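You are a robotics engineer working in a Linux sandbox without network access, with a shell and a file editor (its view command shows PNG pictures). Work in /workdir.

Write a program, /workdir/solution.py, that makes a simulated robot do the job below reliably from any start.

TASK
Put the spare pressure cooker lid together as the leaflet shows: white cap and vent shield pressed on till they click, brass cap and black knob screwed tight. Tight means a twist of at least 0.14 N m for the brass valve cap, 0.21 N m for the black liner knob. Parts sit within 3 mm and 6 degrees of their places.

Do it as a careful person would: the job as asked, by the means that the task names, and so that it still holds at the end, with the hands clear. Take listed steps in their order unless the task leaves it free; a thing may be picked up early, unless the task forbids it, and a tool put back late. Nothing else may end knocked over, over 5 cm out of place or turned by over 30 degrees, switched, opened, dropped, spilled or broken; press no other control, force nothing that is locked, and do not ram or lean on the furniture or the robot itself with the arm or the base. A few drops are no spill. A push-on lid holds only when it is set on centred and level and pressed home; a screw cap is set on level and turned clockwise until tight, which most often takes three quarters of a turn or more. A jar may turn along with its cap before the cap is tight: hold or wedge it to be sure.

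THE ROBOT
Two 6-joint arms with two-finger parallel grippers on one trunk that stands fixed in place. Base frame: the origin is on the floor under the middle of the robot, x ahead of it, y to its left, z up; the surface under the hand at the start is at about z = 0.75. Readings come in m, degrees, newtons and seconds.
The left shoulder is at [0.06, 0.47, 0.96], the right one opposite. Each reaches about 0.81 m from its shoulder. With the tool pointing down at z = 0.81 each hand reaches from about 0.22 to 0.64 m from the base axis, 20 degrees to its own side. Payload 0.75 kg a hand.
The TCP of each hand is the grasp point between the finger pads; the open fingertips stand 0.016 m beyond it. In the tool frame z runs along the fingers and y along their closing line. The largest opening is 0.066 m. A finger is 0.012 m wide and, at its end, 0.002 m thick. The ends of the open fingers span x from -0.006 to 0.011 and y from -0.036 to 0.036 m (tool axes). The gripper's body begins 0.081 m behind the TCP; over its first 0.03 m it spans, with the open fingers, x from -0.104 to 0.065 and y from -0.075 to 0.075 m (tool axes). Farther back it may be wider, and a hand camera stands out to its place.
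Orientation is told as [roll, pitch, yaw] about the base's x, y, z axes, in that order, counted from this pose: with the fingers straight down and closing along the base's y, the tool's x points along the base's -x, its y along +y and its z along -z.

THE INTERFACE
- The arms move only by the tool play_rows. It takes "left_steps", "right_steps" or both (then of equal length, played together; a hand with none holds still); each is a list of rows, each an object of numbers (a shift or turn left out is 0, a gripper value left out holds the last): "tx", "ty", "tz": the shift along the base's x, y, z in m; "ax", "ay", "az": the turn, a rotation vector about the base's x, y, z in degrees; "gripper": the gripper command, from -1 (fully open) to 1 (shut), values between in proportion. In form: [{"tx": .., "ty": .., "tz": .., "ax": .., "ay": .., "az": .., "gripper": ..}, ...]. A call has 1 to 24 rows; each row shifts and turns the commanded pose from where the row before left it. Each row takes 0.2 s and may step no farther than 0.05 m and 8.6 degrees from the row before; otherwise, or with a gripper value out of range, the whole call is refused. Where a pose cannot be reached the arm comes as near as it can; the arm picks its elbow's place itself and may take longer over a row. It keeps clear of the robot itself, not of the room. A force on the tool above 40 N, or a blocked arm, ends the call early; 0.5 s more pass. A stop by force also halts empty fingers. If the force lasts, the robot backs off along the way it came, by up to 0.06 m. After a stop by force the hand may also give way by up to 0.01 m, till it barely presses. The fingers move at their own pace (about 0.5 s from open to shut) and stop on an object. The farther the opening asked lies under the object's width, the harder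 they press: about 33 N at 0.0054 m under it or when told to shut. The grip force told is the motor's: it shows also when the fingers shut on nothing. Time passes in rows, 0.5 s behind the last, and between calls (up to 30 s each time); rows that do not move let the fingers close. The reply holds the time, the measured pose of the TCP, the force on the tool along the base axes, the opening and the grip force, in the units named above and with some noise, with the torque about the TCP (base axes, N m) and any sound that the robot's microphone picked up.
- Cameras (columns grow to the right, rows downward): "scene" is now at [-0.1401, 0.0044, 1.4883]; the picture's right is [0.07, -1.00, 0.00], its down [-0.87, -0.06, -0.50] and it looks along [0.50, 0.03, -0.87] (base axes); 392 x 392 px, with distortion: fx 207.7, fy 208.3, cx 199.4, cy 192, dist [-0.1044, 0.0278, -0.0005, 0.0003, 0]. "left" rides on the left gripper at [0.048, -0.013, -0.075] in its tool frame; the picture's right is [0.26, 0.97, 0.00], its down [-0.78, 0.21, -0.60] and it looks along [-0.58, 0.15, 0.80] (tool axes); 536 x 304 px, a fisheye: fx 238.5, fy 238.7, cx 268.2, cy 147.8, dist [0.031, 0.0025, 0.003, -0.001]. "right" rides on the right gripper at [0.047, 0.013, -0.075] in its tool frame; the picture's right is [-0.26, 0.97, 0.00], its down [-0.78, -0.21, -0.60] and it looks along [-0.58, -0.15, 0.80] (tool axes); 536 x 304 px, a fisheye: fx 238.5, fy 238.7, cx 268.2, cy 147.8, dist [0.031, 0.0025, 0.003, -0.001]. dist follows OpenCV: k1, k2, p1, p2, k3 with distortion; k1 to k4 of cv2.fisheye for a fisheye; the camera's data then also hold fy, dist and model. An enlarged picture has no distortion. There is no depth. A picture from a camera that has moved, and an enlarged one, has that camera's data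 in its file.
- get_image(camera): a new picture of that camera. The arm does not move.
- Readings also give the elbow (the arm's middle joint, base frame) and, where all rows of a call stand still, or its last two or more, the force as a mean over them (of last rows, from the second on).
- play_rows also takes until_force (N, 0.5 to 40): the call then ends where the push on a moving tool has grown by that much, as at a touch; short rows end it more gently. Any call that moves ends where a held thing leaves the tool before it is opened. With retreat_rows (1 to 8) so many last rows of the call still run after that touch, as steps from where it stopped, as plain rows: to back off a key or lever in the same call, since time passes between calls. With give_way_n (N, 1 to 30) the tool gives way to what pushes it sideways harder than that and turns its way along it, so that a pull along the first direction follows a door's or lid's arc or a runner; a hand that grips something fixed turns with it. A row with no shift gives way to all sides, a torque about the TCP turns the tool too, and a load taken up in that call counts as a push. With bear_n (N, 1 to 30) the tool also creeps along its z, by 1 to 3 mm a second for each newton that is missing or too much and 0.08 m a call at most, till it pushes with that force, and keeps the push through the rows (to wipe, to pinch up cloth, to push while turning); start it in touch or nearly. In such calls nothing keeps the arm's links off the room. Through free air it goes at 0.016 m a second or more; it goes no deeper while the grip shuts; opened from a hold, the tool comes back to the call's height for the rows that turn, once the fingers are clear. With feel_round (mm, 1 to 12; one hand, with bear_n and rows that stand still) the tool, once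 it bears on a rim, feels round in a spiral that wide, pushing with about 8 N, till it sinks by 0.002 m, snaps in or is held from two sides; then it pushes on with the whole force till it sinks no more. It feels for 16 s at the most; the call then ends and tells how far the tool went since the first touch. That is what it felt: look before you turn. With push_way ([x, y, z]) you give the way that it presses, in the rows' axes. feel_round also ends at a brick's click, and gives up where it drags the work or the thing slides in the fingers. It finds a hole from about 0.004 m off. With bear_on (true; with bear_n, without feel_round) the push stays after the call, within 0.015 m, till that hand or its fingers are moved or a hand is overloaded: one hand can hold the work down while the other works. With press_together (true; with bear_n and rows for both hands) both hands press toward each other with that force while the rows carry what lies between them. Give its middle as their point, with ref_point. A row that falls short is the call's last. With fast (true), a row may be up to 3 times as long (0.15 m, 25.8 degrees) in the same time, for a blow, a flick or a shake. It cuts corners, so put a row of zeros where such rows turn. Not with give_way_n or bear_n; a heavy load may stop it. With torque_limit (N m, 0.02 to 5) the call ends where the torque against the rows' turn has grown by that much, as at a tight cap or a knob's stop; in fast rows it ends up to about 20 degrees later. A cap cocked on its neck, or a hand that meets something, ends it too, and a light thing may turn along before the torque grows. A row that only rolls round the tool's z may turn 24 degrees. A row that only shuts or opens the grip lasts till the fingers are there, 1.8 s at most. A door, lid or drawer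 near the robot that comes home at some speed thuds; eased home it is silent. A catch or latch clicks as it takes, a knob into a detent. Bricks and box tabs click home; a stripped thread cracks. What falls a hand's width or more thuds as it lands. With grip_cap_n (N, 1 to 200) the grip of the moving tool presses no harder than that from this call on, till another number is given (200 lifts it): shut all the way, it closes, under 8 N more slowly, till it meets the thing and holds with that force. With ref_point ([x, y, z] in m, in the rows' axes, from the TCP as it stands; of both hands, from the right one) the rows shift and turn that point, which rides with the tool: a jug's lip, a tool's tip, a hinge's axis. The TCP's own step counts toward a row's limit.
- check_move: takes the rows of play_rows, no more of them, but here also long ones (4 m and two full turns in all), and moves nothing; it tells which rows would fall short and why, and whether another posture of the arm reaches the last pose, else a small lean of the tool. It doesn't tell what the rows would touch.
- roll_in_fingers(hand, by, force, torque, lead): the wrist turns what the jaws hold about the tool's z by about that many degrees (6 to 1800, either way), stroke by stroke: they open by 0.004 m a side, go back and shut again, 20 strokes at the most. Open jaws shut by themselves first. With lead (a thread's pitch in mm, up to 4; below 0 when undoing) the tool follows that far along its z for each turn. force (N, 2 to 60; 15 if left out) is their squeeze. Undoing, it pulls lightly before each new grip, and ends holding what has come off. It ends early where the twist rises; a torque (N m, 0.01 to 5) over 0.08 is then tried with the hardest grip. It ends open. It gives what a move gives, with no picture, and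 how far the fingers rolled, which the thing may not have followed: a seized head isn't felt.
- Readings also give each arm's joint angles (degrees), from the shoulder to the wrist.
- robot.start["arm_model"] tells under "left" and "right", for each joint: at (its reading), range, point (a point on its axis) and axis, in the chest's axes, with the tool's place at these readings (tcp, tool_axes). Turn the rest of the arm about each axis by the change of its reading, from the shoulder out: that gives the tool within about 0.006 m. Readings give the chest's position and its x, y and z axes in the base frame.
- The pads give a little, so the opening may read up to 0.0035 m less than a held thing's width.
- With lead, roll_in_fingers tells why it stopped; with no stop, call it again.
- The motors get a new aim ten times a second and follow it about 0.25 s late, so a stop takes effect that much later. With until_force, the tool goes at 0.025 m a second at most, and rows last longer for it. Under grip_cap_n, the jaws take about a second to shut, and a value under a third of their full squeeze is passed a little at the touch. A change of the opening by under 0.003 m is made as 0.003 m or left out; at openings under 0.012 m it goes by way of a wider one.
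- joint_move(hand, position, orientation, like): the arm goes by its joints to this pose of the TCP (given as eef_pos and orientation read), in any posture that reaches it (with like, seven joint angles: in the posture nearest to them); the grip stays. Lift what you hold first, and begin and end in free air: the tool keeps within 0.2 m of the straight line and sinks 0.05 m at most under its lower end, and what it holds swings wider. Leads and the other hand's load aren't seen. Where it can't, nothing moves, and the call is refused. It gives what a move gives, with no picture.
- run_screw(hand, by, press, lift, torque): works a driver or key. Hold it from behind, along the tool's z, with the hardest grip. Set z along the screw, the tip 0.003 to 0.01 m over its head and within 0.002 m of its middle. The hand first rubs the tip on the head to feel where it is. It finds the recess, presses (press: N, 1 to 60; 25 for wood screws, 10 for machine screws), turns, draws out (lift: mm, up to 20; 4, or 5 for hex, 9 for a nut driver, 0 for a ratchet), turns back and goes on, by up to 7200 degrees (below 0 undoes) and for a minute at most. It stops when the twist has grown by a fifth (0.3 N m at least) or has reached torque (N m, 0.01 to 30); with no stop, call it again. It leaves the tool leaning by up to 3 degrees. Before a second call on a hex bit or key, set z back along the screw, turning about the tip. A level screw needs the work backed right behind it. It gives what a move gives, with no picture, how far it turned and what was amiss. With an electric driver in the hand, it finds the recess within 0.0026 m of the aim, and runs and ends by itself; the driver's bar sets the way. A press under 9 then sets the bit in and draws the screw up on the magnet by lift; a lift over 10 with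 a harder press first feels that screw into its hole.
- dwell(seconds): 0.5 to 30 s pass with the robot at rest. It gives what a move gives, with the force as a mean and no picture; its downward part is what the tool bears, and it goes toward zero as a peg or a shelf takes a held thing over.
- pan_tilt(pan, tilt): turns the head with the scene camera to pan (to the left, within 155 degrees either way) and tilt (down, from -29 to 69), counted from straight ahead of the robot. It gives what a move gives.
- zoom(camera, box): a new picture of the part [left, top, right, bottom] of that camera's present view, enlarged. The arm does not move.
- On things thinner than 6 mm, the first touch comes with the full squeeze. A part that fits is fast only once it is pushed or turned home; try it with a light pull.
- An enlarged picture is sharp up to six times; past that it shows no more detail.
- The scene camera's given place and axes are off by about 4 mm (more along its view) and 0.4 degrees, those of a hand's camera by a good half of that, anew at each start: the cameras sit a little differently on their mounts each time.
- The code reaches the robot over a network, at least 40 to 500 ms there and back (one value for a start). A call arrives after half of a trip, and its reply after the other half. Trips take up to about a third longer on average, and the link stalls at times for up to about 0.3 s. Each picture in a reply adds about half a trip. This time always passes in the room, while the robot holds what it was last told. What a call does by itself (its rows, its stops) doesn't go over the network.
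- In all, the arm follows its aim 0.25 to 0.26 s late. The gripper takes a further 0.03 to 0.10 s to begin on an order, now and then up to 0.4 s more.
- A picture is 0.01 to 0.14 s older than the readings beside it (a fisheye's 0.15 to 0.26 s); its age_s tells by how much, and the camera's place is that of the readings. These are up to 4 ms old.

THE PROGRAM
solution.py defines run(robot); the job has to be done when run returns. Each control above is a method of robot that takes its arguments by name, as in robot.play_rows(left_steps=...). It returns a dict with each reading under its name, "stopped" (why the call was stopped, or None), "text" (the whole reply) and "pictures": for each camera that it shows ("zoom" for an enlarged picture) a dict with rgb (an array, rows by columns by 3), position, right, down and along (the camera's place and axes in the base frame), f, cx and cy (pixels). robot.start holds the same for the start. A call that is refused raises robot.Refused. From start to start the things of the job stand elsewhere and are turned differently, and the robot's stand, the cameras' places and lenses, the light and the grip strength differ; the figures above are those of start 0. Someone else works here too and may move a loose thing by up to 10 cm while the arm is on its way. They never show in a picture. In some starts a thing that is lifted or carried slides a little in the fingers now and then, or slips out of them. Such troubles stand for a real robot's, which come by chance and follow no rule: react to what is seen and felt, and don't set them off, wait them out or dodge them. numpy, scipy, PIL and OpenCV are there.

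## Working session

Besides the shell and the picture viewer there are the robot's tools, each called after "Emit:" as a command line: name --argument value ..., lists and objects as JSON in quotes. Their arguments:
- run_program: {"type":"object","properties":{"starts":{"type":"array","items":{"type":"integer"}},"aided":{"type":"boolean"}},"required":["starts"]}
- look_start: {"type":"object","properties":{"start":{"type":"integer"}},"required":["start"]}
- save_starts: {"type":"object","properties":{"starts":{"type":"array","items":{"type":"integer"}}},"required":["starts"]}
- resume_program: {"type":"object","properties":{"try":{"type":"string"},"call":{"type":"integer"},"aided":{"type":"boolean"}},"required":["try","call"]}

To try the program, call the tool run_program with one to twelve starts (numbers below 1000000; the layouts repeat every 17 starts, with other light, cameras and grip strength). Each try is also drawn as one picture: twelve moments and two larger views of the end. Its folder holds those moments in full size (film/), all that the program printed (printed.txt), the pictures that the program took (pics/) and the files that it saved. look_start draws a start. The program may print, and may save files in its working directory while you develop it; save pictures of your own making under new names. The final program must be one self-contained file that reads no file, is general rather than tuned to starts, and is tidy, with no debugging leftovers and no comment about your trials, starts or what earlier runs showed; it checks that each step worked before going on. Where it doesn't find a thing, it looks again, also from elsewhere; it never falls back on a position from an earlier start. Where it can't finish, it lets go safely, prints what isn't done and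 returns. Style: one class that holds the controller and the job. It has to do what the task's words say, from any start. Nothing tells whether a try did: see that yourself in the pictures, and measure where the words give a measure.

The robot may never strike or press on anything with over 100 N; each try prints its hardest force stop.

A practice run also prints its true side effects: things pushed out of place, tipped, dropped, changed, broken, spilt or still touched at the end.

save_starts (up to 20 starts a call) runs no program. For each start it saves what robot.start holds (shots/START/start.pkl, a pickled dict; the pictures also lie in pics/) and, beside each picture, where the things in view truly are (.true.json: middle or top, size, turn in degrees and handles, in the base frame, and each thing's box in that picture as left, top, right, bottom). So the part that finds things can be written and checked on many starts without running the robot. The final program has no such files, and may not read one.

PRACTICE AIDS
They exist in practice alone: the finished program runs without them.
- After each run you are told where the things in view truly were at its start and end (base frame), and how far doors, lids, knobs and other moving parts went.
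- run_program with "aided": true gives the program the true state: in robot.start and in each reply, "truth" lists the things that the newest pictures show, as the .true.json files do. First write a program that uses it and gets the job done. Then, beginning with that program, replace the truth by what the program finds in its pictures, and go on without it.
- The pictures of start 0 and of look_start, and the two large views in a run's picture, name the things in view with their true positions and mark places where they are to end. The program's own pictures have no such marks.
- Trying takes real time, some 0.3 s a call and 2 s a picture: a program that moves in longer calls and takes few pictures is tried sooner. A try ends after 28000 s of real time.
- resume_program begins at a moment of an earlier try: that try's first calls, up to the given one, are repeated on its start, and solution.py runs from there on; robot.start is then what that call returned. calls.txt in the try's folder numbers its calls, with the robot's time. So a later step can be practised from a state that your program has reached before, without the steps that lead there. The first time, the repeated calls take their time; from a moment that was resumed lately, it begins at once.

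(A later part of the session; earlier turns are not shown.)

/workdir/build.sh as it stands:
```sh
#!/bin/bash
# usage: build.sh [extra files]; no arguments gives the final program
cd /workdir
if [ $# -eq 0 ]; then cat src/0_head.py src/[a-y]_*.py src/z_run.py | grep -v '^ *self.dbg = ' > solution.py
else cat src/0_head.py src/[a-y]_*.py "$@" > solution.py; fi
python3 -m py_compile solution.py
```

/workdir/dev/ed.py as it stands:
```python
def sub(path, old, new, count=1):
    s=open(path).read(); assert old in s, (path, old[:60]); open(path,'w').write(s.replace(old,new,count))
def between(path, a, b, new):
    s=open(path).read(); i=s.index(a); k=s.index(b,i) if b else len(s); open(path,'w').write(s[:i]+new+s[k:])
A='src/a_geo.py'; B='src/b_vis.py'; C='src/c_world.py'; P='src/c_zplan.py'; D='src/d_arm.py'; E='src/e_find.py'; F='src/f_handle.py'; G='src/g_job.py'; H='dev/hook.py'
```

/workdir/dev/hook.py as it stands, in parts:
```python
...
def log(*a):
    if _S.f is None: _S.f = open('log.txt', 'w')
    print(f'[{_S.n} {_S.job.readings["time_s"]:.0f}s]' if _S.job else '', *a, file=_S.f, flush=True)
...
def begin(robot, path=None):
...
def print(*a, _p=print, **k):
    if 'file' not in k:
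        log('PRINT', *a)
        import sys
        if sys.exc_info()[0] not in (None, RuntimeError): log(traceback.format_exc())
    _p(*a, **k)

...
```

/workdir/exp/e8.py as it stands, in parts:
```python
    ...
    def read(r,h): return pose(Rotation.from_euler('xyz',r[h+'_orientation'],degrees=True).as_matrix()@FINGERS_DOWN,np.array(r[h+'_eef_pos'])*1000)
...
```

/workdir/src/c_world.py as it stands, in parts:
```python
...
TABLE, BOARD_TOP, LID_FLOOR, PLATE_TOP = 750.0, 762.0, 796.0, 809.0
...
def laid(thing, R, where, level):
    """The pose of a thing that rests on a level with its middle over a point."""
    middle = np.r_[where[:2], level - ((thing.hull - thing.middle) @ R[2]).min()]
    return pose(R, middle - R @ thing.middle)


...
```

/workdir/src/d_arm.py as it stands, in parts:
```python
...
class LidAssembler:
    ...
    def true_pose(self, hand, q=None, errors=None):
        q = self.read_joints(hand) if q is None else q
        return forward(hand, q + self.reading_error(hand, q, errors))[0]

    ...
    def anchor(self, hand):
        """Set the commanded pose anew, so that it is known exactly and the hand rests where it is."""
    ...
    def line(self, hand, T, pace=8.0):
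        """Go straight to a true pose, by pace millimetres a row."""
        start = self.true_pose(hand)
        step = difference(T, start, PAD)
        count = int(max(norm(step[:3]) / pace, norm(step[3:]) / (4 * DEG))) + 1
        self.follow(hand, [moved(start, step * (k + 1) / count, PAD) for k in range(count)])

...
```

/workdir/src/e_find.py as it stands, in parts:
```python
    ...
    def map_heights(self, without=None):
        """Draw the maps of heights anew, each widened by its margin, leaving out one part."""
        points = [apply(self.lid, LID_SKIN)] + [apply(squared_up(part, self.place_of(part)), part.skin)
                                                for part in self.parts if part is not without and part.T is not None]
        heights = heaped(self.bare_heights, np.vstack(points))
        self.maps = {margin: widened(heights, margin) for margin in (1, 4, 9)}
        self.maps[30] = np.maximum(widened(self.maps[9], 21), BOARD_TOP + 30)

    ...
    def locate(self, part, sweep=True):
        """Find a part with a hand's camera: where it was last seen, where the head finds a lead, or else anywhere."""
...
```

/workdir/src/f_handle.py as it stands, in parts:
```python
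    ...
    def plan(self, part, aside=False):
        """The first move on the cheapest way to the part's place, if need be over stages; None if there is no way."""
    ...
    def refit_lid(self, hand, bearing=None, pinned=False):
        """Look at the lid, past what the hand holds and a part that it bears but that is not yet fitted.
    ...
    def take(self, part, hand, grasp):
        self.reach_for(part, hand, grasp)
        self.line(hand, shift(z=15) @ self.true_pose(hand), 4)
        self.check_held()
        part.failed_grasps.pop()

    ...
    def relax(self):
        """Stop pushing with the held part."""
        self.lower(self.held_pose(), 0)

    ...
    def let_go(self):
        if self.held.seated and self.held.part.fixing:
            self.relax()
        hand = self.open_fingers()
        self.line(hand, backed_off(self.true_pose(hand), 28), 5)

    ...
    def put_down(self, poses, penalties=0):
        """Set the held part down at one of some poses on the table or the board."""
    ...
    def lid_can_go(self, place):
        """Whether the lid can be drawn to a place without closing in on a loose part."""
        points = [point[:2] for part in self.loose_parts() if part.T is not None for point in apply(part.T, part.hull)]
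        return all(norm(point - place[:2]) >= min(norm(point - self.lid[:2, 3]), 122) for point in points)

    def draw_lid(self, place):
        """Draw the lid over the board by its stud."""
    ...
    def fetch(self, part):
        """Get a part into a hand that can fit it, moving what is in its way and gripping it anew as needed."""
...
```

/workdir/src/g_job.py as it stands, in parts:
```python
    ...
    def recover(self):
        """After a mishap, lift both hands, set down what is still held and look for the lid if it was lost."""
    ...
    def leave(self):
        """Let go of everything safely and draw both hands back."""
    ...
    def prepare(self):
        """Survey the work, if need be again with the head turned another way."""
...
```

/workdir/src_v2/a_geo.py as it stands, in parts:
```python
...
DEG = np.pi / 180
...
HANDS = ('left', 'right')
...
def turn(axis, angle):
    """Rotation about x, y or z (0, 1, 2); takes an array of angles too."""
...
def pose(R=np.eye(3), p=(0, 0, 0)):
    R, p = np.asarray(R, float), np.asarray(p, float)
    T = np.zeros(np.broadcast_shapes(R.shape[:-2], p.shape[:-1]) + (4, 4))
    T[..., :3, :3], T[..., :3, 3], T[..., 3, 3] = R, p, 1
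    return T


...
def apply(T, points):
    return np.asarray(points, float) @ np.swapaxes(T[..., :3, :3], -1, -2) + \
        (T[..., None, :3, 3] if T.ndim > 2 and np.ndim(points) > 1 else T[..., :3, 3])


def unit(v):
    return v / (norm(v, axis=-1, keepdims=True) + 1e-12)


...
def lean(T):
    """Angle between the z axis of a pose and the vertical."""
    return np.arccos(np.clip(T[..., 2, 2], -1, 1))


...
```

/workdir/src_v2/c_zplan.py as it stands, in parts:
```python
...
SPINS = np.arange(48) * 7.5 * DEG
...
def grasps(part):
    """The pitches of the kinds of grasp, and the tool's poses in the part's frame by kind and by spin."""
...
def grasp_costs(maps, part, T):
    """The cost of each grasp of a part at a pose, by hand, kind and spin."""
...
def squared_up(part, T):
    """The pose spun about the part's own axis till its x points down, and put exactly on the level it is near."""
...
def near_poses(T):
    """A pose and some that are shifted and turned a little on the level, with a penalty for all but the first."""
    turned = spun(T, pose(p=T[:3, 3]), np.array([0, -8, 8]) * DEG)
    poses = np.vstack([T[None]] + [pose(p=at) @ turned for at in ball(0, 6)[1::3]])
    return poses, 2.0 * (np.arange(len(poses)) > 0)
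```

View /workdir/tmp/m.jpg

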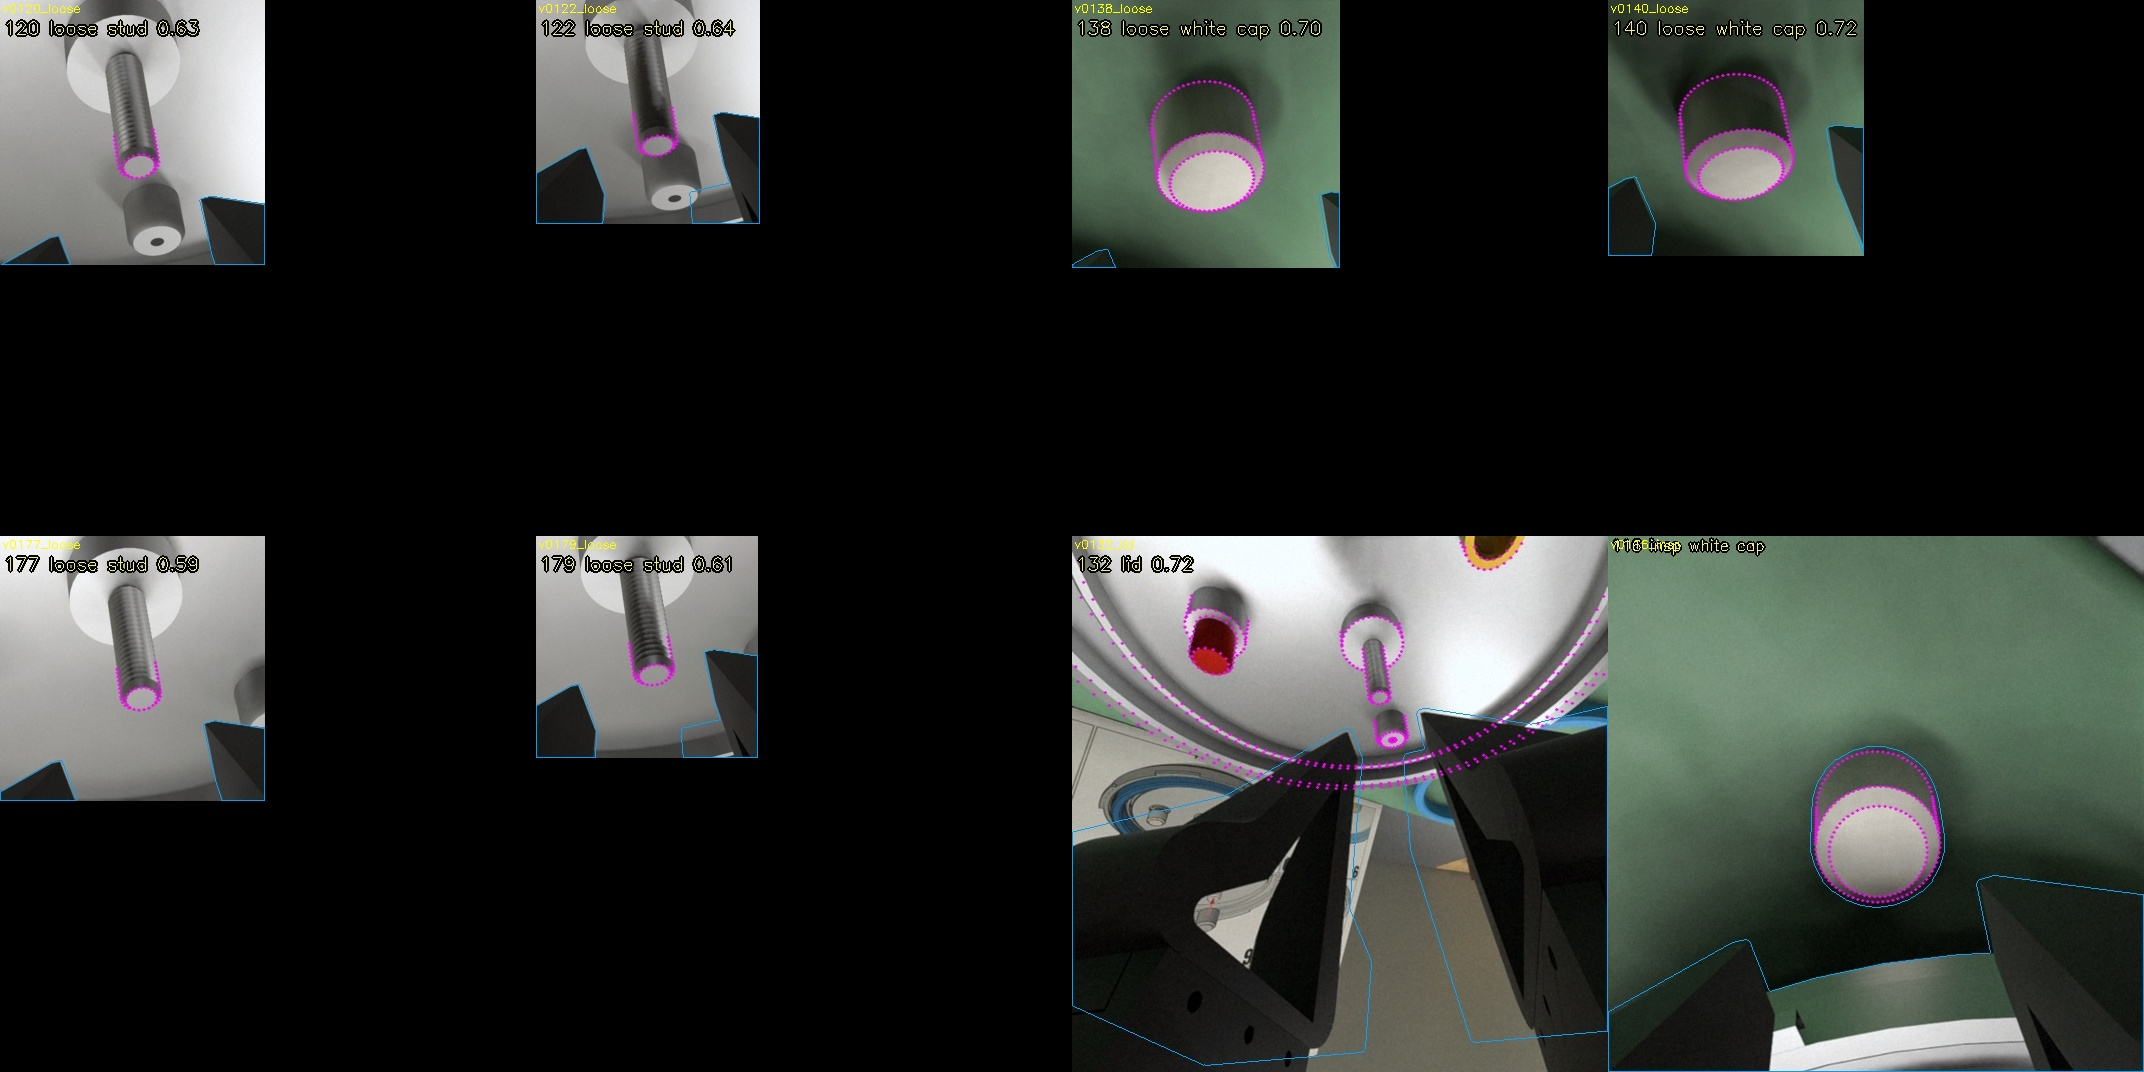

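```bash
cd /workdir; python3 - <<'E'
exec(open('dev/ed.py').read())
between(F,"        aim = goal = pose(p=step) @ self.true_pose(hand)","        self.relax()\n        self.let_go()\n        self.anchor(hand)\n        self.refit_lid(hand)\n        self.map_heights()",
"""        self.line(hand, pose(p=step) @ self.true_pose(hand), 2)
        self.lid = pose(p=step) @ self.lid
""")
E
sed -n '/def lid_can_go/,$p' src/f_handle.py
cat > exp/under2.py <<'E'
def trial(j, p, az):
    home = j.lid[:3, 3].copy(); j.locate(p); old = p.T
    log('TRIAL', p.name, az)
    move = j.plan(p, aside=True)
    at = home + 152 * np.array([np.cos(az * DEG), np.sin(az * DEG), 0])
    poses = np.array([laid(p, R @ p.T[:3, :3], at, BOARD_TOP) for R in turn(2, SPINS)])
    j.map_heights(without=p); holds = grasps(p)[1]; T0 = squared_up(p, p.T)
    poses = np.array([laid(p, R @ T0[:3, :3], at, BOARD_TOP) for R in turn(2, SPINS[::2])])
    c0 = grasp_costs(j.maps, p, T0); c = np.array([grasp_costs(j.maps, p, T) + c0 for T in poses])
    if np.isinf(c.min()): return log('SKIP')
    k, side, kind, spin = np.unravel_index(c.argmin(), c.shape)
    grasp = pose(inv(p.T[:3, :3]) @ T0[:3, :3]) @ holds[kind, spin]
    j.take(p, HANDS[side], grasp); j.put_down(*near_poses(poses[k] @ holds[kind, spin] @ inv(grasp))); j.locate(p)
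    pts = apply(p.T, p.hull); d = unit((apply(p.T, p.middle) - j.lid[:3, 3]) * (1, 1, 0))
    far = max(s for s in range(80) if (norm((pts - j.lid[:3, 3] - s * d)[:, :2], axis=1) > np.minimum(72 + 1.22 * (pts[:, 2] - 762), 111) + 1).all())
    j.draw_lid(j.lid[:3, 3] + far * d)
    log('UNDER', p.name, 'r', norm((apply(p.T, p.middle) - j.lid[:3, 3])[:2]).round(), 'lean', round(lean(p.T) / DEG))
    j.lid_home = j.lid[:3, 3]; p.T = old; p.leads = []
    t = j.readings['time_s']
    for attempt in range(3):
        try:
            if attempt: j.recover()
            j.fetch(p); log('GOT', p.name, round(j.readings['time_s'] - t)); break
        except RuntimeError as e: print(p.name, e)
    j.recover(); j.lid_home = home
    if j.lid_can_go(home): j.draw_lid(home)
def run(robot):
    j = begin(robot)
    j.prepare()
    for p, az in zip([p for p in j.parts if not p.large], (140, 220, 235, 140, 125, 220)):
        try: trial(j, p, az)
        except RuntimeError as e: print('trial', p.name, e); j.recover()
    j.leave()
E
./build.sh dev/hook.py exp/under2.py
```

```text
    def lid_can_go(self, place):
        """Whether the lid can be drawn to a place without closing in on a loose part."""
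        points = [point[:2] for part in self.loose_parts() if part.T is not None for point in apply(part.T, part.hull)]
        return all(norm(point - place[:2]) >= min(norm(point - self.lid[:2, 3]), 122) for point in points)

    def draw_lid(self, place):
        """Draw the lid over the board by its stud."""
        stud, step = self.stud, (place - self.lid[:3, 3]) * (1, 1, 0)
        self.map_heights()
        stud.T = self.seat(stud)
        pitch, holds = grasps(stud)
        costs = self.taking_costs(stud, stud.T) + [awkwardness(hand, pose(p=step) @ stud.T @ holds) for hand in HANDS]
        costs += ((pitch[:, None] - 25 * DEG) / (30 * DEG)) ** 2
        if np.isinf(costs.min()):
            raise RuntimeError('no hand can draw the lid along')
        side, kind, spin = np.unravel_index(costs.argmin(), costs.shape)
        hand = HANDS[side]
        self.reach_for(stud, hand, holds[kind, spin])
        stud.failed_grasps.pop()
        self.held.seated = True
        self.line(hand, pose(p=step) @ self.true_pose(hand), 2)
        self.lid = pose(p=step) @ self.lid
        self.relax()
        self.let_go()
        self.anchor(hand)
        self.refit_lid(hand)
        self.map_heights()

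    def room_for(self, part):
        """A place for the lid, near its own and far from a part, at which the part can be fetched; or else None."""
        lid, places = self.lid, self.lid_home + 36 * turn(2, SPINS[::3])[:, :, 0]
        places = [place for place in places if self.lid_can_go(place)]
        try:
            for place in sorted(places, key=lambda place: -norm(place - apply(part.T, part.middle))):
                self.lid = pose(lid[:3, :3], place)
                if self.plan(part):
                    return place
        finally:
            self.lid = lid

    def fetch(self, part):
        """Get a part into a hand that can fit it, moving what is in its way and gripping it anew as needed."""
        for _ in range(7):
            self.locate(part)
            move, moving = self.plan(part), part
            other = self.in_the_way(part, 5 if move else 50)
            if other and (not move or part.radius < other.radius < 50):
                self.locate(other)
                aside = self.plan(other, aside=True)
                move, moving = (aside, other) if aside else (move, part)
            if not move:
                place = self.room_for(part)
                if place is None:
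                    break
                self.draw_lid(place)
                continue
            if move.last and moving.keyed:   # once in the hand, it hides most of the lid
                self.go(move.hand, shift(z=part.clear + 6) @ move.goal @ move.grasp)
                self.anchor(move.hand)
                self.refit_lid(move.hand)
            self.take(moving, move.hand, move.grasp)
            if move.last:
                return
            self.put_down(*near_poses(move.goal))
        raise RuntimeError(f'no hand can bring the {part.name} to its place')
```

Emit:
run_program --starts '[179,180,171]' --aided true

```text
start 179: the program ran to its end; ended at 1839 s after 897 calls; force stops 0; side effects: none; picture: runs/050_start179/film.png
truly, at the start (base frame, m): red float middle [0.355, 0.22, 0.762], turned -163.0 degrees; safety valve plunger middle [0.368, -0.183, 0.755], turned 87.0 degrees; blue sealing ring middle [0.558, 0.363, 0.772], turned -117.0 degrees; aluminum liner plate middle [0.608, -0.304, 0.771], turned 101.0 degrees; white float cap middle [0.401, 0.08, 0.769], turned 110.0 degrees; brass valve cap middle [0.356, 0.025, 0.764], turned 92.0 degrees; vent shield middle [0.357, -0.264, 0.762], turned -61.0 degrees; black liner knob middle [0.457, -0.167, 0.772], turned 141.0 degrees; spare cooker lid middle [0.538, 0.03, 0.797], turned -90.0 degrees; green prep board middle [0.563, 0.03, 0.762], turned -90.0 degrees
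truly, at the end (base frame, m): red float middle [0.336, 0.179, 0.762], turned -164.0 degrees; blue sealing ring middle [0.558, 0.363, 0.772], turned -117.0 degrees; aluminum liner plate middle [0.608, -0.304, 0.771], turned 101.0 degrees; white float cap middle [0.335, -0.096, 0.757], turned 108.0 degrees; brass valve cap middle [0.355, 0.088, 0.764], turned 62.0 degrees; vent shield middle [0.357, -0.264, 0.762], turned -61.0 degrees; black liner knob middle [0.357, -0.094, 0.768], turned 136.0 degrees; tray divider middle [0.373, 0.791, 0.788], turned -90.0 degrees; tray divider middle [0.338, 0.791, 0.788], turned -90.0 degrees
trial white cap the lid is not where it was
trial plunger the lid is not where it was
trial brass cap the lid is not where it was
black knob the black knob is not to be found
black knob the black knob is not to be found
black knob the black knob is not to be found

start 180: the program ran to its end; ended at 1282 s after 710 calls; force stops 0; side effects: none; picture: runs/050_start180/film.png
truly, at the start (base frame, m): red float middle [0.373, -0.02, 0.756], turned 93.0 degrees; safety valve plunger middle [0.381, 0.039, 0.763], turned 77.0 degrees; blue sealing ring middle [0.569, 0.405, 0.772], turned -81.0 degrees; aluminum liner plate middle [0.642, -0.252, 0.771], turned -1.0 degrees; white float cap middle [0.415, 0.183, 0.769], turned 122.0 degrees; brass valve cap middle [0.36, 0.096, 0.763], turned -84.0 degrees; vent shield middle [0.342, -0.106, 0.762], turned 168.0 degrees; black liner knob middle [0.349, -0.295, 0.76], turned 152.0 degrees; spare cooker lid middle [0.538, 0.03, 0.797], turned -90.0 degrees; green prep board middle [0.563, 0.03, 0.762], turned -90.0 degrees
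truly, at the end (base frame, m): red float middle [0.329, -0.181, 0.756], turned 30.0 degrees; safety valve plunger middle [0.268, -0.09, 0.763], turned -165.0 degrees; blue sealing ring middle [0.569, 0.405, 0.772], turned -81.0 degrees; aluminum liner plate middle [0.642, -0.252, 0.771], turned -1.0 degrees; white float cap middle [0.328, 0.001, 0.757], turned 77.0 degrees; brass valve cap middle [0.266, 0.273, 0.764], turned -1.0 degrees; vent shield middle [0.329, 0.18, 0.762], turned 123.0 degrees; black liner knob middle [0.406, -0.082, 0.772], turned -43.0 degrees; tray divider middle [0.373, 0.791, 0.788], turned -90.0 degrees; tray divider middle [0.338, 0.791, 0.788], turned -90.0 degrees
trial red float the red float is no longer where it was
trial black knob the lid is not where it was

start 171: the program ran to its end; ended at 1402 s after 755 calls; force stops 0; side effects: none; picture: runs/050_start171/film.png
truly, at the start (base frame, m): red float middle [0.377, -0.099, 0.762], turned 85.0 degrees; safety valve plunger middle [0.381, -0.285, 0.763], turned -165.0 degrees; blue sealing ring middle [0.544, 0.285, 0.772], turned -171.0 degrees; aluminum liner plate middle [0.607, -0.395, 0.771], turned 14.0 degrees; white float cap middle [0.351, -0.028, 0.76], turned 63.0 degrees; brass valve cap middle [0.341, 0.013, 0.764], turned 46.0 degrees; vent shield middle [0.349, -0.231, 0.762], turned 52.0 degrees; black liner knob middle [0.414, -0.365, 0.772], turned -112.0 degrees; spare cooker lid middle [0.538, -0.07, 0.797], turned -90.0 degrees; green prep board middle [0.563, -0.07, 0.762], turned -90.0 degrees
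truly, at the end (base frame, m): red float middle [0.328, -0.089, 0.762], turned -125.0 degrees; safety valve plunger middle [0.325, 0.002, 0.763], turned 74.0 degrees; blue sealing ring middle [0.544, 0.285, 0.772], turned -171.0 degrees; aluminum liner plate middle [0.607, -0.395, 0.771], turned 14.0 degrees; white float cap middle [0.267, -0.269, 0.76], turned 121.0 degrees; brass valve cap middle [0.324, 0.091, 0.764], turned 136.0 degrees; vent shield middle [0.329, -0.357, 0.762], turned 54.0 degrees; black liner knob middle [0.327, -0.178, 0.76], turned -82.0 degrees; tray divider middle [0.373, 0.691, 0.788], turned -90.0 degrees; tray divider middle [0.338, 0.691, 0.788], turned -90.0 degrees; linen tray middle [0.583, 0.691, 0.775], turned -90.0 degrees
trial vent shield the vent shield does not come down on the place for it
```

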